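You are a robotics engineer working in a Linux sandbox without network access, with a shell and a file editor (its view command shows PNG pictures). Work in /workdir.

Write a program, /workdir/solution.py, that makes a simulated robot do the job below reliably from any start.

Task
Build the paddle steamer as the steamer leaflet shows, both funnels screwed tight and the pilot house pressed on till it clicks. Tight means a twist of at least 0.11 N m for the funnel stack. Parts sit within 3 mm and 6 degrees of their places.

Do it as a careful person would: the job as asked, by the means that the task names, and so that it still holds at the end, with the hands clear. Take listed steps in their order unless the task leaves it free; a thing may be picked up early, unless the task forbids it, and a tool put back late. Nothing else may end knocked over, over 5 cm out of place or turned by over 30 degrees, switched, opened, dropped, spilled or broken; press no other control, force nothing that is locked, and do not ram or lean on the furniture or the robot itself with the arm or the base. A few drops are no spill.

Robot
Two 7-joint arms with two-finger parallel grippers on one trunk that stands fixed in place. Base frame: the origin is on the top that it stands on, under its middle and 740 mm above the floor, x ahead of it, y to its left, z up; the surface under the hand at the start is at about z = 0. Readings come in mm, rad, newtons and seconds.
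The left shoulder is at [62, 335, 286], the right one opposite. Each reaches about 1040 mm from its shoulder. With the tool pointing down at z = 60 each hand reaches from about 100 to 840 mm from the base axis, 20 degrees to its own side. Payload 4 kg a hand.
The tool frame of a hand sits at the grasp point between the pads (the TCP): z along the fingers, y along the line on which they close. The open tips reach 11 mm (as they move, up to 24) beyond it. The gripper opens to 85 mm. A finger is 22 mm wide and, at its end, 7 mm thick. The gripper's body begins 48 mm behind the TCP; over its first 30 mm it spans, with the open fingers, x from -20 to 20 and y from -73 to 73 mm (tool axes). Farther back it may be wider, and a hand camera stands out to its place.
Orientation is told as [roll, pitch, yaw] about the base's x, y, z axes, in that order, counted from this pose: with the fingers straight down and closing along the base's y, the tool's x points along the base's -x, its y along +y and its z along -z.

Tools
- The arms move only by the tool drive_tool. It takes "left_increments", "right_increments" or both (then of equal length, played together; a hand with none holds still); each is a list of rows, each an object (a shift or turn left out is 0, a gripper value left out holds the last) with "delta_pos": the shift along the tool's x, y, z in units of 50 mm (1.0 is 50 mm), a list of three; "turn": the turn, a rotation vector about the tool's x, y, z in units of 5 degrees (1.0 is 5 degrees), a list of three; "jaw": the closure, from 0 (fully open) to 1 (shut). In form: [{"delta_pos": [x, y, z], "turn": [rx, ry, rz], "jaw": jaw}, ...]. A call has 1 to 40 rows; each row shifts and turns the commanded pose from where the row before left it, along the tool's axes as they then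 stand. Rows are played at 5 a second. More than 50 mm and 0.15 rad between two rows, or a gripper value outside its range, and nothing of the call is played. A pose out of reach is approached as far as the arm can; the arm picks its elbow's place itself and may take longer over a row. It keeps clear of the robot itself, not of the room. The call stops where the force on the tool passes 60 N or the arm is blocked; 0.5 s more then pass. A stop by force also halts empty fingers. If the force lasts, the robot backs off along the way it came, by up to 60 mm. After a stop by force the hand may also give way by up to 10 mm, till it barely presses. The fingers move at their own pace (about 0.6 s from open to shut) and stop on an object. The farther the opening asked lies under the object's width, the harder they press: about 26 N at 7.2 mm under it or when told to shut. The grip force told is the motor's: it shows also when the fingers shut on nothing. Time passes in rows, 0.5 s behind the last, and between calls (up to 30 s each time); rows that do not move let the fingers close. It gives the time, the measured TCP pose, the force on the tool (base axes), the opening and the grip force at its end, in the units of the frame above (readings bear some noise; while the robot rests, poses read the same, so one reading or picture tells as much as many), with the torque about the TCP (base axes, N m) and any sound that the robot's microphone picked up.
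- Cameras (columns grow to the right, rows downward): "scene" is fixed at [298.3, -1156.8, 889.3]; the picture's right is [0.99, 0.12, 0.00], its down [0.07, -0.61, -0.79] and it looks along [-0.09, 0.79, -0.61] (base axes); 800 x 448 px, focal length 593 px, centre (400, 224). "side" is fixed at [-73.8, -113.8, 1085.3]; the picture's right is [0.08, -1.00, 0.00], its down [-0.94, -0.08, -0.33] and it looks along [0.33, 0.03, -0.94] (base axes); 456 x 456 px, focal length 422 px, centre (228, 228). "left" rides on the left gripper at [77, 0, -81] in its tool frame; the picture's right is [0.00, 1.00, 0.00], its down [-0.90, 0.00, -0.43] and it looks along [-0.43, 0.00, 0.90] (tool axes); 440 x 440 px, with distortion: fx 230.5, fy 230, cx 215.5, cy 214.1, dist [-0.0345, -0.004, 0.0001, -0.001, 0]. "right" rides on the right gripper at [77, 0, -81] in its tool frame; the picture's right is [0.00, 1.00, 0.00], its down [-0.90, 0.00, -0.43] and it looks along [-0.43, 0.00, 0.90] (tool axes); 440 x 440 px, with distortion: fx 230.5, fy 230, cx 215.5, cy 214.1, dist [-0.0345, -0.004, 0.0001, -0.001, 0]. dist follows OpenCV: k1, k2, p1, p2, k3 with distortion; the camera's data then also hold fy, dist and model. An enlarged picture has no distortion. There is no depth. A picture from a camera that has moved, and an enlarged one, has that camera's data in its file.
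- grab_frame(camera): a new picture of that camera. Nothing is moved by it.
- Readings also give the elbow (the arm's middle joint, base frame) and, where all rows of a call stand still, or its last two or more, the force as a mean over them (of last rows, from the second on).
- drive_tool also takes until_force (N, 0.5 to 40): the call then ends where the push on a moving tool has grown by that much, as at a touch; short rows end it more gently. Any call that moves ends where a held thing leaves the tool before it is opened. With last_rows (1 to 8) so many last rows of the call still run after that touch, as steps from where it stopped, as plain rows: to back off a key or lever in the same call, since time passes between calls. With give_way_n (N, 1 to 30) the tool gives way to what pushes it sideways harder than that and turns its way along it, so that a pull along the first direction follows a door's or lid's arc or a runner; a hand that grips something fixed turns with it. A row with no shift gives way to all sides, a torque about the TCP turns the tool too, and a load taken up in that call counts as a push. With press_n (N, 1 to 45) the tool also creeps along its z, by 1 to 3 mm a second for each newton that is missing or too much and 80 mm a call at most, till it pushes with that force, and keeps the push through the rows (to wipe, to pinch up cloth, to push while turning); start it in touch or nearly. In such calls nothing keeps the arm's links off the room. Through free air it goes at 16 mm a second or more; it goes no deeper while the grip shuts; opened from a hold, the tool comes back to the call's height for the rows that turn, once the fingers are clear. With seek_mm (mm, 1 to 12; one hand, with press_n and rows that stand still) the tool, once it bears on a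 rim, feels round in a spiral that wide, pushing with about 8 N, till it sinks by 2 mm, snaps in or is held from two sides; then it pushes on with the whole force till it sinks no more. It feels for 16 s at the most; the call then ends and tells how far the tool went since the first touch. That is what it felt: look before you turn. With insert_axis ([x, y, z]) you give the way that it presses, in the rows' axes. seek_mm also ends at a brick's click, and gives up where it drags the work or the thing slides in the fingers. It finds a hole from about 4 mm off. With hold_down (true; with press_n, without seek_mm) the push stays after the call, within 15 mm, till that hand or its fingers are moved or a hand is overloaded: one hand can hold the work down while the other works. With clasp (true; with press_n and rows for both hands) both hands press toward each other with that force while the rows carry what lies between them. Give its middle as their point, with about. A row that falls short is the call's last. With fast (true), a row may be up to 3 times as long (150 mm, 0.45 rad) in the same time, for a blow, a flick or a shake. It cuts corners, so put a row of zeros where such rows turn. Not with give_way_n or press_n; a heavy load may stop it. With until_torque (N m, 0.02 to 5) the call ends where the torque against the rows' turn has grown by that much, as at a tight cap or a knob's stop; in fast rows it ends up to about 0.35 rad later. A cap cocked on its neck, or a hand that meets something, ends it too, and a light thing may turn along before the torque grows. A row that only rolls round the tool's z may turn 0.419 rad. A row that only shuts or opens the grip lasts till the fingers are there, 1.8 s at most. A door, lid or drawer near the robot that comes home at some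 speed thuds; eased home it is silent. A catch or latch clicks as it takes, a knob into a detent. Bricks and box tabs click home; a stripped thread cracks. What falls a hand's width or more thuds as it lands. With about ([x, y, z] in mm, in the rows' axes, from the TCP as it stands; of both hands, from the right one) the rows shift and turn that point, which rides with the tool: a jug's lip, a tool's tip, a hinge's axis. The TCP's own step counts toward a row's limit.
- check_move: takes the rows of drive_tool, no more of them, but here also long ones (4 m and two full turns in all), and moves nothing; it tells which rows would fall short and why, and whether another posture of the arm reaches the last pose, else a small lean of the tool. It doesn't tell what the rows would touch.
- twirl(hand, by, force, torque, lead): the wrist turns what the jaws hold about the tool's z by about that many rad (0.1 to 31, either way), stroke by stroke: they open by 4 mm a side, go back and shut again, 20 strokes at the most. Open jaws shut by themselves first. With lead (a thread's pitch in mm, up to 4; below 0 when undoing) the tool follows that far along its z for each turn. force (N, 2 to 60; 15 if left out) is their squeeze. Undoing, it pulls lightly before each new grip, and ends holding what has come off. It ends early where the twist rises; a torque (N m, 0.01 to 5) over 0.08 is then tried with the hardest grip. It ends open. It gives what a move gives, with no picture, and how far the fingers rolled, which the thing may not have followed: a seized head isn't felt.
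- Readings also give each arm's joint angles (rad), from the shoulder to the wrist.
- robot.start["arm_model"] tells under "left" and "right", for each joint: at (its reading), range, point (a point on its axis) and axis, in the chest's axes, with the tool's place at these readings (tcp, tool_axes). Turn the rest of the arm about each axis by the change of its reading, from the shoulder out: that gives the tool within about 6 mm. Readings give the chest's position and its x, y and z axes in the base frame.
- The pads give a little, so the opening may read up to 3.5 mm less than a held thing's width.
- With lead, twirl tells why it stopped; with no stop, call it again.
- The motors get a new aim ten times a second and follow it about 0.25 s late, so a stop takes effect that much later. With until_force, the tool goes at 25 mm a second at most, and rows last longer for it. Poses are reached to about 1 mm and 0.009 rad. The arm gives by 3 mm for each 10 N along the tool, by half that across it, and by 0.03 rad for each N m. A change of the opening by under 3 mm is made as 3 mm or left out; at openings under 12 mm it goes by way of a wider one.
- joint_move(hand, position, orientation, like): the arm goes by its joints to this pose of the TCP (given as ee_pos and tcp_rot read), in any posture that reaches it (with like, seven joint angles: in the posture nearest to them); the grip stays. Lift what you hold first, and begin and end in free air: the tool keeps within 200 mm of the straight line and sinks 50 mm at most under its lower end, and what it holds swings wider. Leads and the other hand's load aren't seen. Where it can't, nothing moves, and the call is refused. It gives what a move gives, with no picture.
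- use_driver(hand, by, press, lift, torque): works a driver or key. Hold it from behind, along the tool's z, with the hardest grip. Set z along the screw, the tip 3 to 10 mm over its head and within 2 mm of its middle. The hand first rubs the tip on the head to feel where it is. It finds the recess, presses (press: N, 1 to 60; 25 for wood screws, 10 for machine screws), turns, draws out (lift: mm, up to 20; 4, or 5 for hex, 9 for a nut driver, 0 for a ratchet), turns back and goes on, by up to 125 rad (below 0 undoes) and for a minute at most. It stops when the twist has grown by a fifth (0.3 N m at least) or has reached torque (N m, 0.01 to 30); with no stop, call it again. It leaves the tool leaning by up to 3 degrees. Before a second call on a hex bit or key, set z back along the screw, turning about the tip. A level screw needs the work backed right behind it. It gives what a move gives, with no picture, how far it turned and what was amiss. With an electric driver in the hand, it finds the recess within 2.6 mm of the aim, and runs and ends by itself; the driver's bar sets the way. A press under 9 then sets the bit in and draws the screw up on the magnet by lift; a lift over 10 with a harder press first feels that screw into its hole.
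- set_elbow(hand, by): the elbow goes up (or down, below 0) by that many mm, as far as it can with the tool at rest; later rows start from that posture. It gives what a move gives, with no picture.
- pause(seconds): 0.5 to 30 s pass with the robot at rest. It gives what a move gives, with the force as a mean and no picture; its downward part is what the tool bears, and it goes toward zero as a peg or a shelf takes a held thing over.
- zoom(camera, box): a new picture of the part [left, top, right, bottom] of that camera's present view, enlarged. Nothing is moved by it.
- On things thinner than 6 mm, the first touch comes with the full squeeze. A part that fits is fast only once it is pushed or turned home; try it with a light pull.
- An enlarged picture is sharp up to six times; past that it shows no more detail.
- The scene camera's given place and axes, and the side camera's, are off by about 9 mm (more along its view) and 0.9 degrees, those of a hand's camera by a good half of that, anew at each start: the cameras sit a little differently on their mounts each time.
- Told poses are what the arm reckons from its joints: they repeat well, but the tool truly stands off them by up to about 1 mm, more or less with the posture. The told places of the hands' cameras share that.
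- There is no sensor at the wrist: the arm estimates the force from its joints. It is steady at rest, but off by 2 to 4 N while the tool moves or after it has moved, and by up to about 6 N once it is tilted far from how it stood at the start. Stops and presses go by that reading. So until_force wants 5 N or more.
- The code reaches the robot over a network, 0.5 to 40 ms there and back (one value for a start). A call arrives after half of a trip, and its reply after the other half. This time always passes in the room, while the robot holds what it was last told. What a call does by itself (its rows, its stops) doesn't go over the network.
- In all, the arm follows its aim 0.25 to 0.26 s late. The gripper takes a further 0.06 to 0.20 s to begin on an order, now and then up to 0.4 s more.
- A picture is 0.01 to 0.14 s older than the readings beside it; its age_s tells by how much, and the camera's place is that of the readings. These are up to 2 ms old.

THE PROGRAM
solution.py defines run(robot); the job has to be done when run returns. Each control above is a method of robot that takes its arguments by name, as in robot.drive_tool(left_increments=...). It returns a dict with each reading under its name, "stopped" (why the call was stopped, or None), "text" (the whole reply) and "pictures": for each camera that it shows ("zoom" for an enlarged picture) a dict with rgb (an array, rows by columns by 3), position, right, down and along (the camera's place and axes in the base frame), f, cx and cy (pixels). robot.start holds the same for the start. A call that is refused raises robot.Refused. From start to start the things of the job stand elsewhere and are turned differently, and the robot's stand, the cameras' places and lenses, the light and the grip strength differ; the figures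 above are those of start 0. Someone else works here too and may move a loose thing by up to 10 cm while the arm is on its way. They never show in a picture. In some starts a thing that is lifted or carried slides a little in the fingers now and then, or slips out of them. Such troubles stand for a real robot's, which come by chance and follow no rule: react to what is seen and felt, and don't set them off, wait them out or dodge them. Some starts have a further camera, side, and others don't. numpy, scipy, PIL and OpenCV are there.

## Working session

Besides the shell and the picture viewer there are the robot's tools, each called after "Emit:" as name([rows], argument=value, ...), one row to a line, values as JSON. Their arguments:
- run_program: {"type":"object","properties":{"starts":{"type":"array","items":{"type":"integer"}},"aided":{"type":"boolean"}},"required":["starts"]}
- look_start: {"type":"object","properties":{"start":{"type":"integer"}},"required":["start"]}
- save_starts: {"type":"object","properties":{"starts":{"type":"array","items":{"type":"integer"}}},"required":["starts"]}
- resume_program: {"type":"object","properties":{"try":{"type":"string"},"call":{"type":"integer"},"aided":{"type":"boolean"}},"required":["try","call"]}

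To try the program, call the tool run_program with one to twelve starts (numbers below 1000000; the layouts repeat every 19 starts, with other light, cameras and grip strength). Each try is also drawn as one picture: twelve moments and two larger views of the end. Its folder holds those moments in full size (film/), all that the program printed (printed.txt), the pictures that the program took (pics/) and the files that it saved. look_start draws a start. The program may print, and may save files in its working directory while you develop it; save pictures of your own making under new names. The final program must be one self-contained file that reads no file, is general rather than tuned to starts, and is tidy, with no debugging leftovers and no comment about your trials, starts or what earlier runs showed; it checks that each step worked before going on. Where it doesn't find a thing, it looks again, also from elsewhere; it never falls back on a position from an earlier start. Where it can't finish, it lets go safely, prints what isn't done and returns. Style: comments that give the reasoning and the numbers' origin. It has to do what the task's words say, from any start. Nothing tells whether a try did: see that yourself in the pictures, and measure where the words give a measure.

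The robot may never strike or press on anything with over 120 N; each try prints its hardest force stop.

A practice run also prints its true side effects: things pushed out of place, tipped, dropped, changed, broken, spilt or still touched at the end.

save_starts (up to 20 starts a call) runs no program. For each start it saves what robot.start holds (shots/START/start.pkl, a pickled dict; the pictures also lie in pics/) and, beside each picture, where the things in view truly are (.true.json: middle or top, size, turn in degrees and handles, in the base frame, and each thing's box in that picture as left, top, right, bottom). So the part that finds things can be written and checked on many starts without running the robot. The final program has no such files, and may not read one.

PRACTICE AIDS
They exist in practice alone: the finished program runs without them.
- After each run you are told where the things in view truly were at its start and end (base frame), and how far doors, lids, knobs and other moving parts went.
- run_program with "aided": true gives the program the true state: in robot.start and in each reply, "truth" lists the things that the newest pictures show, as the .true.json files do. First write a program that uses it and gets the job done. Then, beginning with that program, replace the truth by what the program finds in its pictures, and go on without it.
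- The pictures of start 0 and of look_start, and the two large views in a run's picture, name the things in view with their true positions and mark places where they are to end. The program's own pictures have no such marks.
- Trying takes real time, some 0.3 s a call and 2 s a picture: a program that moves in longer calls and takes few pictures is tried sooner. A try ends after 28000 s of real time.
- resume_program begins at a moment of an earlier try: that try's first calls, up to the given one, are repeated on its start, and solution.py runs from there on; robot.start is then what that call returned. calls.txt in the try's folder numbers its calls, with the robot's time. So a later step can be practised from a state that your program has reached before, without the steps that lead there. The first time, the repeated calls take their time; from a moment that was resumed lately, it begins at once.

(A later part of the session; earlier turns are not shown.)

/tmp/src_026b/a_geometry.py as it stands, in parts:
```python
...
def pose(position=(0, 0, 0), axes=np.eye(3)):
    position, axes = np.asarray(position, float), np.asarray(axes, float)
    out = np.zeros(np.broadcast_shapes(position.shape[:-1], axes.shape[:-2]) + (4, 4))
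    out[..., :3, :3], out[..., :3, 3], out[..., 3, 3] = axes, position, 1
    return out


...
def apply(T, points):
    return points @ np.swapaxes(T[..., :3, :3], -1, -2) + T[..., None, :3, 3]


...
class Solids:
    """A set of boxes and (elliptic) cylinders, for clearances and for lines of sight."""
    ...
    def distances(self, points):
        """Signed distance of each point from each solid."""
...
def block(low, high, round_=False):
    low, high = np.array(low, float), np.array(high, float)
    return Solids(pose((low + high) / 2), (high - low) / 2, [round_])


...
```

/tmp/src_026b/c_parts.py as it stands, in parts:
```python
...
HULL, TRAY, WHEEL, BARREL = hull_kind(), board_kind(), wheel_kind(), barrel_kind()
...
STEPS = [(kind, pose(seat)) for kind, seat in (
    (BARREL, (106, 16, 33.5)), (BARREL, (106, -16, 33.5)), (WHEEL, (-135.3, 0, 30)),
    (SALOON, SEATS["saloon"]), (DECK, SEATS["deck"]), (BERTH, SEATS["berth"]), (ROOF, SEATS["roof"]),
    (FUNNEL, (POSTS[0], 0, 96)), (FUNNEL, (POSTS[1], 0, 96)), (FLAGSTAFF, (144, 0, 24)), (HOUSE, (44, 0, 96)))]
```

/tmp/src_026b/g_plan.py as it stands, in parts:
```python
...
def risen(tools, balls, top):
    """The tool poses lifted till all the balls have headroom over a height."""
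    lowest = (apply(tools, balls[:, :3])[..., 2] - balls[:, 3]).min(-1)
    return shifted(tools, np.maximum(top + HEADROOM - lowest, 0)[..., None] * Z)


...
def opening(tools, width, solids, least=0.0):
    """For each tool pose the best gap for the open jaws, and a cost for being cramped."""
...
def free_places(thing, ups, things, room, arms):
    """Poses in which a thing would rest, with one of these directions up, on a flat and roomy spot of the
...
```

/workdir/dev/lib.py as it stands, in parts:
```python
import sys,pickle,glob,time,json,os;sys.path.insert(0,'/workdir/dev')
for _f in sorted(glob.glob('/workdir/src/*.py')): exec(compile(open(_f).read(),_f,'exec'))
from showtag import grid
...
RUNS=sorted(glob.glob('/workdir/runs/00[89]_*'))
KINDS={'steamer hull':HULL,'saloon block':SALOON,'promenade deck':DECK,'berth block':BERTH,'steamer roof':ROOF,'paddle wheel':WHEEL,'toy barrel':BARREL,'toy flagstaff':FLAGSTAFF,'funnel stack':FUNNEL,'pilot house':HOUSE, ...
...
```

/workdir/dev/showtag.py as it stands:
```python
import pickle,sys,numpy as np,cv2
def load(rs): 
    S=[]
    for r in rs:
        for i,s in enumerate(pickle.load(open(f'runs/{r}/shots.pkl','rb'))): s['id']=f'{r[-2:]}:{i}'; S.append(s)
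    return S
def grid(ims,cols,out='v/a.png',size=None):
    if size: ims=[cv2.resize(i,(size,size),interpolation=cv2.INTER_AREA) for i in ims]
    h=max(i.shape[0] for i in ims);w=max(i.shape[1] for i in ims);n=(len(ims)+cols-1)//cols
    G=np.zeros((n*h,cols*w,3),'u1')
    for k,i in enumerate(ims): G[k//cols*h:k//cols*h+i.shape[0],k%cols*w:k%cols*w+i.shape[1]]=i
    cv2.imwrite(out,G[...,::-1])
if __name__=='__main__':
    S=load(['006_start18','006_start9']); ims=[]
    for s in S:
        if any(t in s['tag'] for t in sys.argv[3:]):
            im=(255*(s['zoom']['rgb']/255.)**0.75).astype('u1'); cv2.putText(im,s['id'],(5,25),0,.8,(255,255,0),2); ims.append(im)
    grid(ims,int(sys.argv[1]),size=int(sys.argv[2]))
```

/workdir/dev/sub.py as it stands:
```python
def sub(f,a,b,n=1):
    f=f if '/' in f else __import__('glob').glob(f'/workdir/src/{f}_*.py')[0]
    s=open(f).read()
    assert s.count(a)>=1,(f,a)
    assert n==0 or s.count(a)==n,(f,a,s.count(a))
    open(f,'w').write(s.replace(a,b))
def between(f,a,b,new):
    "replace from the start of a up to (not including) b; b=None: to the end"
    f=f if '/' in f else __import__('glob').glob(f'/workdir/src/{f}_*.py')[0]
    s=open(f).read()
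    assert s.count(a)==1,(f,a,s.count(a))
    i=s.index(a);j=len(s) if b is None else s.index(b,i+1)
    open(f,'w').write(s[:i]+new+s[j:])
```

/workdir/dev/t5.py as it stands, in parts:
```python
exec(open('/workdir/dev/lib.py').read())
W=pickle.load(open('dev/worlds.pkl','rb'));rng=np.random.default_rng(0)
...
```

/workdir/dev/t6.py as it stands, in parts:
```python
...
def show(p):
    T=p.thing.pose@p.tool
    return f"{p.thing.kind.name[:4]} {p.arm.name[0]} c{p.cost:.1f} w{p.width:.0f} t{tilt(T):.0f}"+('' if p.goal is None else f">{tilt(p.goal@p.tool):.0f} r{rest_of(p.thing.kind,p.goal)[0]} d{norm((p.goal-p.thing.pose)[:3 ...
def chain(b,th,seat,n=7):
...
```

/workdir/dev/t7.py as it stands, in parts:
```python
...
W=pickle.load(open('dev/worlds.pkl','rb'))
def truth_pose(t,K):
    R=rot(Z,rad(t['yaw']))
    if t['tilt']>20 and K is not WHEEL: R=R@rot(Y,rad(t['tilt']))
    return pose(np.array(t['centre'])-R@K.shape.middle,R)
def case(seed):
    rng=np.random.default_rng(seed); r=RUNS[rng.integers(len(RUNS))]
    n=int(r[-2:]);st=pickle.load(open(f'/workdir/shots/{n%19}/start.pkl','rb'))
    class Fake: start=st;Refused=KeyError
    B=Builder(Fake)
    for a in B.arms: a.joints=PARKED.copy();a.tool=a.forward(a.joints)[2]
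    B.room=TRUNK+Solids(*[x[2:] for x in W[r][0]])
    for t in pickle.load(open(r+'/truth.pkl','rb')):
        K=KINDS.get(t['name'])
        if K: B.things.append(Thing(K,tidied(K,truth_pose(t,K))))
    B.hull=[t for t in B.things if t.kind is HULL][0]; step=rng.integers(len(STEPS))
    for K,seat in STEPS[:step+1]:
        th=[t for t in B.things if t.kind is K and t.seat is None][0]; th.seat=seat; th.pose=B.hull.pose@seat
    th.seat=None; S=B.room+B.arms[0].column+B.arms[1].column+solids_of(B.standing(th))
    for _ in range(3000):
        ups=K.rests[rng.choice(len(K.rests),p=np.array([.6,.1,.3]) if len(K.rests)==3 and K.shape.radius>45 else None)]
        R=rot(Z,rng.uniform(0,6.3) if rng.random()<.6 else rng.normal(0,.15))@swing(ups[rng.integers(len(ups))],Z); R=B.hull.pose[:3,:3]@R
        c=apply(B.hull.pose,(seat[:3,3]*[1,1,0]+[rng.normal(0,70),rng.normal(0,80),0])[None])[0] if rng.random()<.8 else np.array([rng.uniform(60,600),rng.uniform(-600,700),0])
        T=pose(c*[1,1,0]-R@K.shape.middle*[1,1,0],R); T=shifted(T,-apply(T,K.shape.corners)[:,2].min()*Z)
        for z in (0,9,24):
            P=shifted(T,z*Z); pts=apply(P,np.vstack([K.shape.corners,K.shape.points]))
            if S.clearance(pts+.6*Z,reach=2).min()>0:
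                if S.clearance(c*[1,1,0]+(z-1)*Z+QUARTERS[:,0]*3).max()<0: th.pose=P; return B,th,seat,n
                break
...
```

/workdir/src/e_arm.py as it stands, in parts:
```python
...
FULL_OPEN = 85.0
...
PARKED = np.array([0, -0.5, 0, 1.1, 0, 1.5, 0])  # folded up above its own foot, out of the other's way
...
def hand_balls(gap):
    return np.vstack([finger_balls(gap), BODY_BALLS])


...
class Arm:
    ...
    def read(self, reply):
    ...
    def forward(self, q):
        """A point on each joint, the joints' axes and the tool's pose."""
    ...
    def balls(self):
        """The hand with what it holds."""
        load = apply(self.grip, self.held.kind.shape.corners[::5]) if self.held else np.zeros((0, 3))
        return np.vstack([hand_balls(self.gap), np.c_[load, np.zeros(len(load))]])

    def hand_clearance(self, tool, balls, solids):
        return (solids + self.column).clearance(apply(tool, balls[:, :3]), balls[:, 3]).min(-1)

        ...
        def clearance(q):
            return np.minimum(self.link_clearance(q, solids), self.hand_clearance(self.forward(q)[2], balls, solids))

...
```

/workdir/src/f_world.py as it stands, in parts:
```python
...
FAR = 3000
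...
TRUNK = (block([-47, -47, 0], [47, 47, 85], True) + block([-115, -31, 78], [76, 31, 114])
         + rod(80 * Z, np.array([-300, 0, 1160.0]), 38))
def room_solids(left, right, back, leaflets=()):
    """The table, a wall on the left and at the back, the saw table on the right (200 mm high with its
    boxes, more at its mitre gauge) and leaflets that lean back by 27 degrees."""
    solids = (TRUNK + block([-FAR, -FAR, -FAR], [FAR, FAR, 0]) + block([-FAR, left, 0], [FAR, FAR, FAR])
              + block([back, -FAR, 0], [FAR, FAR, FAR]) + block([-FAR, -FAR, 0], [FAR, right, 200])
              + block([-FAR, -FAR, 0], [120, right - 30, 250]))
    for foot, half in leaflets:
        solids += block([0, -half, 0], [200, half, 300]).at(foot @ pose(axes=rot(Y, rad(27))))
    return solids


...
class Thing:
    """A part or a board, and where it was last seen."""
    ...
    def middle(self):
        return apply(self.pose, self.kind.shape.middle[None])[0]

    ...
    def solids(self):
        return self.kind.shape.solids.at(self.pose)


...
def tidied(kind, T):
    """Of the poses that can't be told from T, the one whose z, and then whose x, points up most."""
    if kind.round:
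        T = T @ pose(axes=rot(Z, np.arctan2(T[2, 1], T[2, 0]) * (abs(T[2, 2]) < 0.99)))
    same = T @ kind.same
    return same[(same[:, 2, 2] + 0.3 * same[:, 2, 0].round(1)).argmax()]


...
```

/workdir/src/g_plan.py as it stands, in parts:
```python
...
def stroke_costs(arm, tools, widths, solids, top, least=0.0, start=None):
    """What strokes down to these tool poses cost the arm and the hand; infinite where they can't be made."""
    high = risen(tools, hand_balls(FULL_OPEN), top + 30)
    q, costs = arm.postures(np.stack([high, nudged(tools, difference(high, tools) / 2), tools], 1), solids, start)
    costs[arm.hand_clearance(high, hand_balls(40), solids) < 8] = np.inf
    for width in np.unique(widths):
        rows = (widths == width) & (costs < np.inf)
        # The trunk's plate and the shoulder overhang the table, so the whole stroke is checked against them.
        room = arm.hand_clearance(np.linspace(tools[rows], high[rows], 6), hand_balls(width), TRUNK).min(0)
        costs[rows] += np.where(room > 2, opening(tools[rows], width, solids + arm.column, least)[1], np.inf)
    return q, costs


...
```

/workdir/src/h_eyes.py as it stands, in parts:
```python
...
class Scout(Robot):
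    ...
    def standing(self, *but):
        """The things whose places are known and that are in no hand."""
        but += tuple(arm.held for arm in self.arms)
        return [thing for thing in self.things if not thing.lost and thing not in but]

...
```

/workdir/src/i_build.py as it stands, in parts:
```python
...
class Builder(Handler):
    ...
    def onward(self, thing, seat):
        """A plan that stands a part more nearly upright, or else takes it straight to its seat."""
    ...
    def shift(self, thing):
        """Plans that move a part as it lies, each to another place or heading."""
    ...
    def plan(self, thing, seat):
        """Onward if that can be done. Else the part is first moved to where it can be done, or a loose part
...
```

View /tmp/edge.png

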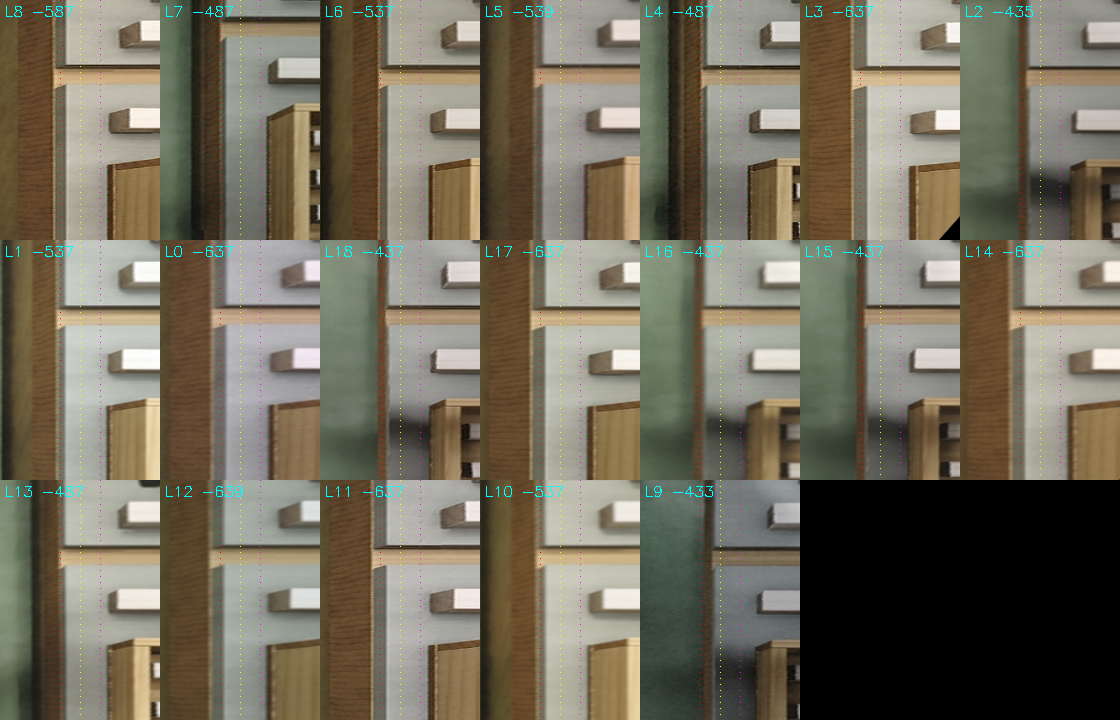

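```bash
cd /workdir && export OMP_NUM_THREADS=1 OPENBLAS_NUM_THREADS=1 && cat dev/t6.py; sed -n '/^class Solids/,/^def block/p' src/a_geometry.py | head -70; python3 -c "
import pickle;W=pickle.load(open('dev/worlds.pkl','rb'));k=sorted(W)[0];print(len(W),k);print([x.shape for x in W[k][0]]);print(W[k][0][0][:,:3,3].round(),W[k][0][1].round())"
```

```text
# t6.py run state KIND: plan from a snapshot, step by step
import sys; sys.path.insert(0,'/workdir/dev')
from lib import *
def show(p):
    T=p.thing.pose@p.tool
    return f"{p.thing.kind.name[:4]} {p.arm.name[0]} c{p.cost:.1f} w{p.width:.0f} t{tilt(T):.0f}"+('' if p.goal is None else f">{tilt(p.goal@p.tool):.0f} r{rest_of(p.thing.kind,p.goal)[0]} d{norm((p.goal-p.thing.pose)[:3,3]):.0f}")
def chain(b,th,seat,n=7):
    row=[]
    for k in range(n):
        try: p=b.plan(th,seat)
        except Trouble as e: return row+['FAIL']
        row.append(show(p))
        if p.goal is None: return row
        p.thing.pose=tidied(p.thing.kind,p.goal)
    return row+['LOOP']
if __name__=='__main__':
    R=Run(sys.argv[1]); b=builder(R,int(sys.argv[2])); kind=KS[sys.argv[3]]
    th=[t for t in b.things if t.kind is kind and t.seat is None][0]; th.lost=False
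    if len(sys.argv)>4: th.pose=find(*__import__('refind').find_args(R,int(sys.argv[4])),np.random.default_rng(0)).pose
    seat=[s for k,s in STEPS if k is kind][-1]
    t=time.time(); print(' | '.join(chain(b,th,seat)),f'{time.time()-t:.0f}s')
class Solids:
    """A set of boxes and (elliptic) cylinders, for clearances and for lines of sight."""

    def __init__(self, poses=(), halves=(), round_=()):
        self.poses = np.reshape(np.array(poses, float), (-1, 4, 4))
        self.halves = np.reshape(np.array(halves, float), (-1, 3))
        self.round = np.array(round_, bool)

    def __add__(self, other):
        return Solids(np.concatenate([self.poses, other.poses]), np.concatenate([self.halves, other.halves]),
                      np.concatenate([self.round, other.round]))

    def at(self, T):
        return Solids(T @ self.poses, self.halves, self.round)

    def only(self, keep):
        return Solids(self.poses[keep], self.halves[keep], self.round[keep])

    def local(self, points):
        """The points in each solid's own frame: (..., solids, 3)."""
        axes = self.poses[:, :3, :3]
        flat = points @ axes.transpose(1, 0, 2).reshape(3, -1)
        return flat.reshape(points.shape[:-1] + (len(axes), 3)) - np.einsum('si,sij->sj', self.poses[:, :3, 3], axes)

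    def distances(self, points):
        """Signed distance of each point from each solid."""
        p = np.abs(self.local(points))
        x, y, z = np.moveaxis(p - self.halves, -1, 0)
        a, b = self.halves[:, 0], self.halves[:, 1]
        u, v = p[..., 0] / a, p[..., 1] / b + 1e-9
        size = np.hypot(u, v)
        side = np.where(self.round, size * (size - 1) / np.hypot(u / a, v / b),
                        np.hypot(np.maximum(x, 0), np.maximum(y, 0)) + np.minimum(np.maximum(x, y), 0))
        return np.hypot(np.maximum(side, 0), np.maximum(z, 0)) + np.minimum(np.maximum(side, z), 0)

    def clearance(self, points, radii=0.0, reach=40.0):
        """For each ball its distance from the nearest solid, counted up to reach."""
        flat = points.reshape(-1, 3)
        radii = np.broadcast_to(radii, points.shape[:-1]).ravel()
        best = np.full(len(flat), float(reach))
        extents = np.einsum('sij,sj->si', np.abs(self.poses[:, :3, :3]), self.halves) + reach
        low, high = (flat - radii[:, None]).T.copy(), (flat + radii[:, None]).T.copy()
        for k, (centre, extent) in enumerate(zip(self.poses[:, :3, 3], extents)):
            near = np.flatnonzero(low[2] < centre[2] + extent[2])
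            for i in (0, 1):
                near = near[(low[i, near] < centre[i] + extent[i]) & (high[i, near] > centre[i] - extent[i])]
            if len(near):
                best[near] = np.minimum(best[near], self.only([k]).distances(flat[near])[:, 0] - radii[near])
        return best.reshape(points.shape[:-1])

    def near(self, eye, points):
        """The solids that may lie between the eye and the points, judged by their bounding balls."""
        if not len(points):
            return Solids()
        middle = points.mean(0)
        way, centres = eye - middle, self.poses[:, :3, 3] - middle
        off = centres - np.clip(centres @ way / (way @ way), 0, 1)[:, None] * way
        return self.only(norm(off) < norm(self.halves) + norm(points - middle).max())

    def hide(self, eye, points, shrink=0.0):
        """Which of the points cannot be seen from the eye."""
        halves = self.halves - shrink
        keep = (halves > 0).all(1)
        solids, halves = self.only(keep), halves[keep]
        start = solids.local(points) / halves
        way = solids.local(eye) / halves - start + 1e-9
        t0, t1 = (-1 - start) / way, (1 - start) / way
        enter, leave = np.minimum(t0, t1), np.maximum(t0, t1)
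        a = (way[..., :2] ** 2).sum(-1)
        b = (way[..., :2] * start[..., :2]).sum(-1)
19 /workdir/runs/008_start38
[(9, 4, 4), (9, 3), (9,)]
[[ -100.     0.   400.]
 [    2.     0.    62.]
 [    0.     0. -1500.]
 [    0.  1770.  1500.]
 [ 1850.     0.  1500.]
 [    0. -1820.   100.]
 [-1440. -1834.   125.]
 [  665.   186.    88.]
 [  667.  -278.    88.]] [[  45.   45.  412.]
 [  78.   45.   62.]
 [3000. 3000. 1500.]
 [3000. 1230. 1500.]
 [1150. 3000. 1500.]
 [3000. 1180.  100.]
 [1560. 1166.  125.]
 [ 100.  235.  150.]
 [ 100.  235.  150.]]
```

```bash
cd /workdir && export OMP_NUM_THREADS=1 OPENBLAS_NUM_THREADS=1 && rm -rf /tmp/src_A && cp -r src /tmp/src_A && python3 - <<'E'
import sys; sys.path.insert(0,'dev')
from sub import sub
sub('f','''    """The table, a wall on the left and at the back, the saw table on the right (200 mm high with its
    boxes, more at its mitre gauge) and leaflets that lean back by 27 degrees."""''','''    """The table, a wall on the left and at the back, the saw table on the right (200 mm high with its boxes,
    more at its mitre gauge; its top juts out by 17 mm) and leaflets that lean back by 27 degrees."""''')
sub('f','''              + block([-FAR, -FAR, 0], [120, right - 30, 250]))''','''              + block([-FAR, -FAR, 0], [120, right - 30, 250]) + block([-FAR, -FAR, 88], [FAR, right + 17, 130]))''')
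sub('g','''        # The trunk's plate and the shoulder overhang the table, so the whole stroke is checked against them.
        room = arm.hand_clearance(np.linspace(tools[rows], high[rows], 6), hand_balls(width), TRUNK).min(0)
        costs[rows] += np.where(room > 2, opening(tools[rows], width, solids + arm.column, least)[1], np.inf)
''','''        costs[rows] += opening(tools[rows], width, solids + arm.column, least)[1]
        # The trunk's plate, the shoulder and the saw table's top overhang, so the stroke's upper part is checked too.
        rows &= costs < np.inf
        room = arm.hand_clearance(np.linspace(tools[rows], high[rows], 6)[2:], hand_balls(width), solids, 3)
        costs[rows] += np.where(room.min(0) > least, 0, np.inf)
''')
sub('e','''    def hand_clearance(self, tool, balls, solids):
        return (solids + self.column).clearance(apply(tool, balls[:, :3]), balls[:, 3]).min(-1)''','''    def hand_clearance(self, tool, balls, solids, reach=40.0):
        return (solids + self.column).clearance(apply(tool, balls[:, :3]), balls[:, 3], reach).min(-1)''')
s=open('dev/lib.py').read()
open('dev/lib.py','w').write(s.replace("glob.glob('/workdir/src/*.py')","glob.glob(os.environ.get('SRC','/workdir/src')+'/*.py')"))
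sub('dev/t7.py',"""    B.room=TRUNK+Solids(*[x[2:] for x in W[r][0]])
""","""    P,H,_=W[r][0]; B.room=room_solids(P[3,1,3]-H[3,1],P[5,1,3]+H[5,1],P[4,0,3]-H[4,0])+Solids(*[x[7:] for x in W[r][0]])
""")
E
cat > dev/t10.py <<'E'
# t10.py: every step of every layout, planned from the true start poses
import sys; sys.path.insert(0,'/workdir/dev')
from lib import *
from t6 import chain
from t7 import W,truth_pose
for r in RUNS:
    n=int(r[-2:]);st=pickle.load(open(f'/workdir/shots/{n%19}/start.pkl','rb'))
    class Fake: start=st;Refused=KeyError
    B=Builder(Fake)
    for a in B.arms: a.joints=PARKED.copy();a.tool=a.forward(a.joints)[2]
    P,H,_=W[r][0]; B.room=room_solids(P[3,1,3]-H[3,1],P[5,1,3]+H[5,1],P[4,0,3]-H[4,0])+Solids(*[x[7:] for x in W[r][0]])
    for t in pickle.load(open(r+'/truth.pkl','rb')):
        K=KINDS.get(t['name'])
        if K: B.things.append(Thing(K,tidied(K,truth_pose(t,K))))
    B.hull=[t for t in B.things if t.kind is HULL][0]
    for K,seat in STEPS:
        th=[t for t in B.things if t.kind is K and t.seat is None][0]; t=time.process_time()
        B.rng=np.random.default_rng(0)
        print(f'L{n%19}',' | '.join(chain(B,th,seat)),f'#{time.process_time()-t:.1f}',flush=True)
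        th.seat=seat; th.pose=B.hull.pose@seat
E
(SRC=/tmp/src_A timeout 570 python3 dev/t10.py > /tmp/a.txt 2>&1 &  timeout 570 python3 dev/t10.py > /tmp/b.txt 2>&1; wait); wc -l /tmp/a.txt /tmp/b.txt; grep -c -E 'FAIL|LOOP' /tmp/a.txt /tmp/b.txt; for f in a b; do awk -F'#' '{s+=$2} END{print s}' /tmp/$f.txt; done; diff <(cut -d'#' -f1 /tmp/a.txt) <(cut -d'#' -f1 /tmp/b.txt) | head -40
```

```text
  209 /tmp/a.txt
  209 /tmp/b.txt
  418 total
/tmp/a.txt:1
/tmp/b.txt:2
307
321.1
11c11
< L0 pilo r c11.1 w30 t26>60 r0 d38 | pilo r c6.2 w30 t0 
---
> L0 pilo r c11.2 w30 t26>60 r0 d43 | pilo r c6.1 w30 t0 
20c20
< L1 funn r c6.1 w22 t18>17 r1 d105 | funn l c11.2 w22 t28>60 r0 d29 | funn r c6.0 w26 t0 
---
> L1 funn r c6.2 w22 t18>17 r1 d111 | funn r c10.6 w22 t58>30 r0 d29 | funn r c6.0 w26 t0 
85c85
< L7 funn r c6.4 w22 t13>2 r1 d121 | funn r c10.3 w22 t28>60 r0 d29 | funn r c6.1 w26 t0 
---
> L7 funn r c6.6 w22 t13>2 r1 d151 | funn r c10.5 w22 t28>60 r0 d35 | funn r c6.1 w26 t0 
107c107
< L9 funn r c10.0 w22 t27>60 r0 d35 | funn l c8.7 w26 t0 
---
> L9 funn r c10.2 w22 t42>45 r0 d112 | funn l c7.8 w26 t0 
110c110
< L9 pilo r c10.9 w30 t26>60 r0 d18 | pilo r c6.0 w30 t0 
---
> L9 pilo r c11.1 w30 t26>60 r0 d71 | pilo r c5.9 w30 t0 
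130c130
< L11 funn r c6.8 w22 t17>17 r1 d33 | funn l c13.0 w22 t58>30 r0 d29 | funn r c7.7 w22 t30>30 r0 d141 | funn r c6.1 w26 t0 
---
> L11 funn r c6.8 w22 t17>17 r1 d33 | funn l c13.0 w22 t58>30 r0 d29 | FAIL 
152c152
< L13 funn r c7.4 w22 t3>2 r1 d126 | funn l c13.1 w22 t58>30 r0 d29 | funn r c6.3 w26 t0 
---
> L13 funn r c7.7 w22 t3>2 r1 d126 | funn l c13.4 w22 t58>30 r0 d29 | funn r c6.3 w26 t0 
163c163
< L14 funn r c8.0 w22 t18>17 r1 d98 | funn r c10.6 w22 t58>30 r0 d29 | funn r c6.1 w26 t0 
---
> L14 funn r c8.1 w22 t18>17 r1 d98 | funn r c10.6 w22 t58>30 r0 d29 | funn r c6.1 w26 t0 
```

```bash
cd /workdir && export OMP_NUM_THREADS=1 OPENBLAS_NUM_THREADS=1 && grep -n -E 'FAIL|LOOP' /tmp/a.txt /tmp/b.txt; sed -n '128,131p' /tmp/b.txt; cat > dev/t11.py <<'E'
import sys; sys.path.insert(0,'/workdir/dev')
from lib import *
from t6 import chain,show
from t7 import W,truth_pose
def world(L):
    r=next(r for r in RUNS if int(r[-2:])%19==L); st=pickle.load(open(f'/workdir/shots/{L}/start.pkl','rb'))
    class Fake: start=st;Refused=KeyError
    B=Builder(Fake)
    for a in B.arms: a.joints=PARKED.copy();a.tool=a.forward(a.joints)[2]
    P,H,_=W[r][0]; B.room=room_solids(P[3,1,3]-H[3,1],P[5,1,3]+H[5,1],P[4,0,3]-H[4,0])+Solids(*[x[7:] for x in W[r][0]])
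    for t in pickle.load(open(r+'/truth.pkl','rb')):
        K=KINDS.get(t['name'])
        if K: B.things.append(Thing(K,tidied(K,truth_pose(t,K))))
    B.hull=[t for t in B.things if t.kind is HULL][0]
    return B
def upto(L,step):
    B=world(L)
    for K,seat in STEPS[:step+1]:
        th=[t for t in B.things if t.kind is K and t.seat is None][0]; start=th.pose; th.seat=seat; th.pose=B.hull.pose@seat
    th.seat=None; th.pose=start
    return B,th,seat
if __name__=='__main__':
  for seed in range(int(sys.argv[3])):
    B,th,seat=upto(int(sys.argv[1]),int(sys.argv[2])); B.rng=np.random.default_rng(seed); row=[f'{th.middle.round()} hull{B.hull.middle.round()}']
    for k in range(6):
        try: p=B.plan(th,seat)
        except Trouble: row.append('FAIL'); break
        row.append(show(p)+('' if p.goal is None else str(p.goal[:3,3].round())))
        if p.goal is None: break
        p.thing.pose=tidied(p.thing.kind,p.goal)
    print(' | '.join(row),flush=True)
E
(SRC=/tmp/src_A python3 dev/t11.py 11 8 5 > /tmp/a2.txt 2>&1 & python3 dev/t11.py 11 8 5 > /tmp/b2.txt 2>&1; wait); cat /tmp/a2.txt; echo; cat /tmp/b2.txt
```

```text
/tmp/a.txt:109:L9 flag l c9.7 w0 t16>16 r1 d94 | flag l c9.0 w0 t8>8 r1 d28 | flag r c9.4 w0 t10>10 r1 d44 | flag l c10.8 w0 t28>28 r1 d34 | FAIL #65.2
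/tmp/b.txt:109:L9 flag l c9.7 w0 t16>16 r1 d94 | flag l c9.0 w0 t8>8 r1 d28 | flag r c9.4 w0 t10>10 r1 d44 | flag l c10.8 w0 t28>28 r1 d34 | FAIL #68.4
/tmp/b.txt:130:L11 funn r c6.8 w22 t17>17 r1 d33 | funn l c13.0 w22 t58>30 r0 d29 | FAIL #13.7
L11 roof r c7.9 w56 t15 #0.7
L11 funn r c13.8 w22 t45>60 r0 d56 | funn r c6.2 w26 t0 #0.7
L11 funn r c6.8 w22 t17>17 r1 d33 | funn l c13.0 w22 t58>30 r0 d29 | FAIL #13.7
L11 flag r c7.1 w14 t15 #0.3
[ 254. -452.   21.] hull[244. -80.  54.] | funn r c6.8 w22 t17>17 r1 d33[ 260. -466.   11.] | funn l c13.0 w22 t58>30 r0 d29[ 260. -440.    0.] | funn r c7.7 w22 t30>30 r0 d141[ 360. -340.    0.] | funn r c6.1 w26 t0
[ 254. -452.   21.] hull[244. -80.  54.] | funn r c6.8 w53 t15>15 r1 d26[ 273. -417.   11.] | funn r c10.3 w22 t28>60 r0 d29[ 260. -440.    0.] | funn r c8.0 w22 t30>30 r0 d141[ 360. -340.    0.] | funn r c6.1 w26 t0
[ 254. -452.   21.] hull[244. -80.  54.] | funn r c6.8 w53 t15>15 r1 d26[ 273. -417.   11.] | funn r c10.3 w22 t28>60 r0 d29[ 260. -440.    0.] | funn r c7.7 w22 t30>30 r0 d141[ 360. -340.    0.] | funn r c6.1 w26 t0
[ 254. -452.   21.] hull[244. -80.  54.] | funn r c6.8 w22 t17>17 r1 d33[ 260. -466.   11.] | funn l c13.0 w22 t58>30 r0 d29[ 260. -440.    0.] | funn r c7.7 w22 t30>30 r0 d141[ 360. -340.    0.] | funn r c6.1 w26 t0
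[ 254. -452.   21.] hull[244. -80.  54.] | funn r c6.8 w22 t17>17 r1 d33[ 260. -466.   11.] | funn l c13.0 w22 t58>30 r0 d29[ 260. -440.    0.] | funn r c7.7 w22 t30>30 r0 d141[ 360. -340.    0.] | funn r c6.1 w26 t0

[ 254. -452.   21.] hull[244. -80.  54.] | funn r c6.8 w22 t17>17 r1 d33[ 260. -466.   11.] | funn l c13.0 w22 t58>30 r0 d29[ 260. -440.    0.] | FAIL
[ 254. -452.   21.] hull[244. -80.  54.] | funn r c6.8 w22 t17>17 r1 d156[ 373. -317.   11.] | funn r c10.8 w22 t43>45 r0 d29[ 360. -340.    0.] | funn r c6.1 w26 t0
[ 254. -452.   21.] hull[244. -80.  54.] | funn r c6.8 w53 t15>15 r1 d26[ 273. -417.   11.] | funn r c10.3 w22 t28>60 r0 d29[ 260. -440.    0.] | FAIL
[ 254. -452.   21.] hull[244. -80.  54.] | funn r c6.8 w22 t17>17 r1 d33[ 260. -466.   11.] | funn l c13.0 w22 t58>30 r0 d29[ 260. -440.    0.] | FAIL
[ 254. -452.   21.] hull[244. -80.  54.] | funn r c6.8 w22 t17>17 r1 d33[ 260. -466.   11.] | funn l c13.0 w22 t58>30 r0 d29[ 260. -440.    0.] | FAIL
```

```bash
cd /workdir && export OMP_NUM_THREADS=1 OPENBLAS_NUM_THREADS=1 && SRC=/tmp/src_A python3 - <<'E'
import sys; sys.path.insert(0,'/workdir/dev')
from lib import *
from t11 import upto,show
B,th,seat=upto(11,8); th.pose=pose([260,-440,0.]); p=B.plan(th,seat); print(show(p),p.goal[:3,3])
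for T in (th.pose@p.tool,p.goal@p.tool):
    high=risen(T,hand_balls(FULL_OPEN),B.top+30); S=B.solids(p.arm,th)+p.arm.column; b=hand_balls(p.width)
    for t in np.linspace(T,high,6):
        P=apply(t,b[:,:3]); D=S.distances(P)-b[:,3:]; i,k=np.unravel_index(D.argmin(),D.shape)
        print(t[:3,3].round(),t[:3,2].round(2),D.min().round(1),'ball',b[i].round(),'at',P[i].round(),'solid',k,S.poses[k,:3,3].round(),S.halves[k].round())
print(np.c_[B.room.poses[:,:3,3],B.room.halves].round())
E
for r in 027_start123 023_start104 022_start85; do echo $r; awk '/# build_in FLAG/{on=1} /# build_in HOU/{on=0} on' runs/$r/log.txt | grep -E '= plan|!!|# plan|= set_down' | cut -c1-170; done
```

```text
funn r c8.0 w22 t30>30 r0 d141 [ 360.   -340.      0.05]
[ 263. -450.   33.] [-0.13  0.48 -0.87] 6.5 ball [ 11. -11.  24.   0.] at [ 273. -445.    6.] solid 3 [    0.     0. -1500.] [3000. 3000. 1500.]
[ 263. -450.   70.] [-0.13  0.48 -0.87] 21.3 ball [  58.   22. -165.   32.] at [ 276. -584.  184.] solid 6 [    0. -1818.   100.] [3000. 1182.  100.]
[ 263. -450.  108.] [-0.13  0.48 -0.87] 25.7 ball [  58.   22. -165.   32.] at [ 276. -584.  222.] solid 6 [    0. -1818.   100.] [3000. 1182.  100.]
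[ 263. -450.  146.] [-0.13  0.48 -0.87] 48.0 ball [  58.   22. -165.   32.] at [ 276. -584.  260.] solid 6 [    0. -1818.   100.] [3000. 1182.  100.]
[ 263. -450.  184.] [-0.13  0.48 -0.87] 53.8 ball [ 81.   0. -95.  24.] at [ 293. -563.  225.] solid 6 [    0. -1818.   100.] [3000. 1182.  100.]
[ 263. -450.  221.] [-0.13  0.48 -0.87] 72.9 ball [ 81.   0. -95.  24.] at [ 293. -563.  263.] solid 6 [    0. -1818.   100.] [3000. 1182.  100.]
[ 357. -330.   33.] [ 0.13 -0.48 -0.87] 6.5 ball [ 11. -11.  24.   0.] at [ 347. -335.    7.] solid 3 [    0.     0. -1500.] [3000. 3000. 1500.]
[ 357. -330.   70.] [ 0.13 -0.48 -0.87] 44.3 ball [ 11. -11.  24.   0.] at [ 347. -335.   44.] solid 3 [    0.     0. -1500.] [3000. 3000. 1500.]
[ 357. -330.  108.] [ 0.13 -0.48 -0.87] 79.1 ball [ 81.   0. -95.  24.] at [ 327. -217.  150.] solid 36 [ 294. -101.   92.] [17. 28.  4.]
[ 357. -330.  146.] [ 0.13 -0.48 -0.87] 103.0 ball [ 81.   0. -95.  24.] at [ 327. -217.  188.] solid 36 [ 294. -101.   92.] [17. 28.  4.]
[ 357. -330.  184.] [ 0.13 -0.48 -0.87] 132.4 ball [ 81.   0. -95.  24.] at [ 327. -217.  225.] solid 36 [ 294. -101.   92.] [17. 28.  4.]
[ 357. -330.  221.] [ 0.13 -0.48 -0.87] 153.9 ball [  5. -51. -65.  14.] at [ 299. -308.  275.] solid 77 [  60. -330.  276.] [72. 72. 60.]
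[[    0.     0.    42.    47.    47.    42.]
 [  -20.     0.    96.    96.    31.    18.]
 [ -150.     0.   620.    38.    38.   560.]
 [    0.     0. -1500.  3000.  3000.  1500.]
 [    0.  1772.  1500.  3000.  1228.  1500.]
 [ 1850.     0.  1500.  1150.  3000.  1500.]
 [    0. -1818.   100.  3000.  1182.   100.]
 [-1440. -1834.   125.  1560.  1166.   125.]
 [  665.  -276.    88.   100.   235.   150.]
 [  667.   188.    88.   100.   235.   150.]]
027_start123
 475  878.9  # plan FLAGSTAFF@[254.   8.   6.] [144.   0.  24.] zyz[0. 0. 0.]
 475  878.9  = plan plan FLAGSTAFF right cost 6.4 w5 tip[ 0.  -2.5 32. ] tilt90 [ 355.2 -106.1   16. ] zyz[60. 90. 90.] cpu3
 495  929.2  # plan FLAGSTAFF@[379. -78.  13.] [144.   0.  24.] zyz[0. 0. 0.]
 495  929.2  = plan plan FLAGSTAFF right cost 5.7 w5 tip[ 0.  -2.5 32. ] tilt90 [ 355.2 -106.1   16. ] zyz[60. 90. 90.] cpu3
 505  954.2   !! pick_up Trouble the jaws did not close well on the flagstaff s0 
 505  954.2  # plan FLAGSTAFF@[379. -78.  14.] [144.   0.  24.] zyz[0. 0. 0.]
 505  954.2  = plan plan FLAGSTAFF right cost 14.7 w5 tip[ 0.3  3.  26. ] tilt55 [372.7 -84.2   9. ] zyz[-150.    0.    0.] cpu1
 526 1013.7  # plan FLAGSTAFF@[380. -80.  43.] [144.   0.  24.] zyz[0. 0. 0.]
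 526 1013.7  = plan plan FLAGSTAFF right cost 7.4 w14 tip[-0.  0.  6.] tilt0 direct cpu0
 531 1022.4    !! reach Trouble the flagstaff lies otherwise than was thought s1 
 531 1022.4  # plan FLAGSTAFF@[381. -83.  44.] [144.   0.  24.] zyz[0. 0. 0.]
 531 1022.4  = plan plan FLAGSTAFF right cost 7.8 w14 tip[-0.  0.  6.] tilt0 direct cpu0
023_start104
 726 1294.6  # plan FLAGSTAFF@[254.   7.   5.] [144.   0.  24.] zyz[0. 0. 0.]
 726 1294.6  = plan plan FLAGSTAFF right cost 6.6 w5 tip[ 0.  -2.5 32. ] tilt90 [ 355.2 -106.1   16. ] zyz[60. 90. 90.] cpu3
 746 1345.8  # plan FLAGSTAFF@[381. -81.  14.] [144.   0.  24.] zyz[0. 0. 0.]
 746 1345.8  = plan plan FLAGSTAFF right cost 13.3 w5 tip[ 0.  3. 26.] tilt55 [372.7 -84.2   9. ] zyz[-150.    0.    0.] cpu1
 767 1402.2  # plan FLAGSTAFF@[380. -79.  44.] [144.   0.  24.] zyz[0. 0. 0.]
 767 1402.2  = plan plan FLAGSTAFF right cost 6.6 w14 tip[-0.  0.  6.] tilt0 direct cpu0
 805 1458.9  # plan FLAGSTAFF@[206.  83.  58.] [144.   0.  24.] zyz[0. 0. 0.]
 805 1458.9  = plan plan FLAGSTAFF right cost 5.8 w14 tip[-0.  0.  6.] tilt0 direct cpu0
022_start85
 583 1092.7  # plan FLAGSTAFF@[254.   7.   5.] [144.   0.  24.] zyz[0. 0. 0.]
 583 1092.7  = plan plan FLAGSTAFF left cost 5.8 w5 tip[ 0.  -2.5 32. ] tilt90 [ 235.2 -106.1   16. ] zyz[60. 90. 90.] cpu3
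 601 1136.4  # plan FLAGSTAFF@[261. -80.  13.] [144.   0.  24.] zyz[0. 0. 0.]
 601 1136.4  = plan plan FLAGSTAFF left cost 7.4 w5 tip[ 0.  -0.5 32. ] tilt90 [ 235.2 -106.1   16. ] zyz[60. 90. 90.] cpu3
 612 1161.9   !! pick_up Trouble the jaws did not close well on the flagstaff s7
 612 1161.9  # plan FLAGSTAFF@[261. -80.  14.] [144.   0.  24.] zyz[0. 0. 0.]
 612 1161.9  = plan plan FLAGSTAFF left cost 14.1 w5 tip[ 0.  3. 26.] tilt55 [264.2 -87.3   9. ] zyz[-60.   0.   0.] cpu0
 634 1216.0  # plan FLAGSTAFF@[260. -81.  44.] [144.   0.  24.] zyz[0. 0. 0.]
 634 1216.0  = plan plan FLAGSTAFF right cost 7.0 w14 tip[0. 0. 6.] tilt0 direct cpu0
 641 1229.4    !! reach Trouble the flagstaff lies otherwise than was thought s8
 641 1229.4  # plan FLAGSTAFF@[259. -80.  44.] [144.   0.  24.] zyz[0. 0. 0.]
 641 1229.4  = plan plan FLAGSTAFF right cost 5.9 w14 tip[0. 0. 6.] tilt0 direct cpu0
```

```bash
cd /workdir && export OMP_NUM_THREADS=1 OPENBLAS_NUM_THREADS=1 && cat > /tmp/dbg.py <<'E'
import sys; sys.path.insert(0,'/workdir/dev')
from lib import *
from t11 import upto,show
B,th,seat=upto(11,8); th.pose=start=pose([260,-440,0.])
g,c=free_places(th,[Z],B.standing(),B.room,B.arms); print(np.unique(np.c_[g[:,:3,3].round(),c.round(2)],axis=0))
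for k,p in enumerate(itertools.islice(B.shift(th),16)):
    s=show(p); th.pose=tidied(th.kind,p.goal); h=B.onward(th,seat); th.pose=start
    print(k,s,p.goal[:3,3].round(),bool(h))
E
(SRC=/tmp/src_A python3 /tmp/dbg.py > /tmp/a2.txt 2>&1 & python3 /tmp/dbg.py > /tmp/b2.txt 2>&1; wait); cat /tmp/a2.txt; echo; cat /tmp/b2.txt
```

```text
[[ 200.   -480.      0.      0.26]
 [ 220.   -380.      0.      0.26]
 [ 260.   -520.      0.      0.28]
 [ 260.   -440.      0.      0.09]
 [ 300.   -380.      0.      0.26]
 [ 360.   -340.      0.      0.48]]
0 funn r c6.8 w22 t30>30 r0 d0 [ 260. -440.    0.] False
1 funn r c7.0 w22 t30>30 r0 d0 [ 260. -440.    0.] False
2 funn r c7.0 w22 t30>30 r0 d0 [ 260. -440.    0.] False
3 funn r c7.2 w22 t30>30 r0 d0 [ 260. -440.    0.] False
4 funn r c7.2 w22 t30>30 r0 d0 [ 260. -440.    0.] False
5 funn r c7.7 w22 t30>30 r0 d141 [ 360. -340.    0.] True
6 funn r c8.0 w22 t30>30 r0 d72 [ 300. -380.    0.] False
7 funn r c8.1 w22 t30>30 r0 d72 [ 200. -480.    0.] False
8 funn r c8.2 w22 t30>30 r0 d72 [ 300. -380.    0.] False
9 funn r c8.3 w22 t30>30 r0 d72 [ 300. -380.    0.] False
10 funn r c8.5 w22 t30>30 r0 d72 [ 300. -380.    0.] False
11 funn r c9.0 w22 t30>30 r0 d80 [ 260. -520.    0.] True
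12 funn r c9.0 w22 t30>30 r0 d72 [ 300. -380.    0.] False
13 funn r c9.2 w22 t30>30 r0 d80 [ 260. -520.    0.] True
14 funn r c9.2 w22 t30>30 r0 d72 [ 200. -480.    0.] False
15 funn r c9.4 w22 t30>30 r0 d80 [ 260. -520.    0.] True

[[ 140.   -500.      0.      0.46]
 [ 180.   -440.      0.      0.28]
 [ 220.   -500.      0.      0.26]
 [ 220.   -380.      0.      0.26]
 [ 260.   -440.      0.      0.09]
 [ 300.   -380.      0.      0.26]]
0 funn r c6.8 w22 t30>30 r0 d0 [ 260. -440.    0.] False
1 funn r c7.0 w22 t30>30 r0 d0 [ 260. -440.    0.] False
2 funn r c7.0 w22 t30>30 r0 d0 [ 260. -440.    0.] False
3 funn r c7.2 w22 t30>30 r0 d0 [ 260. -440.    0.] False
4 funn r c7.2 w22 t30>30 r0 d0 [ 260. -440.    0.] False
5 funn r c8.1 w22 t30>30 r0 d72 [ 300. -380.    0.] False
6 funn r c8.0 w22 t30>30 r0 d72 [ 300. -380.    0.] False
7 funn r c8.1 w22 t30>30 r0 d72 [ 220. -500.    0.] False
8 funn r c8.2 w22 t30>30 r0 d72 [ 300. -380.    0.] False
9 funn r c8.3 w22 t30>30 r0 d72 [ 300. -380.    0.] False
10 funn r c8.5 w22 t30>30 r0 d72 [ 300. -380.    0.] False
11 funn r c9.0 w22 t30>30 r0 d72 [ 220. -500.    0.] False
12 funn r c9.2 w22 t30>30 r0 d72 [ 300. -380.    0.] False
13 funn r c9.2 w22 t30>30 r0 d72 [ 220. -380.    0.] False
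14 funn r c9.3 w22 t30>30 r0 d0 [ 260. -440.    0.] False
15 funn r c9.6 w22 t30>30 r0 d72 [ 220. -500.    0.] False
```

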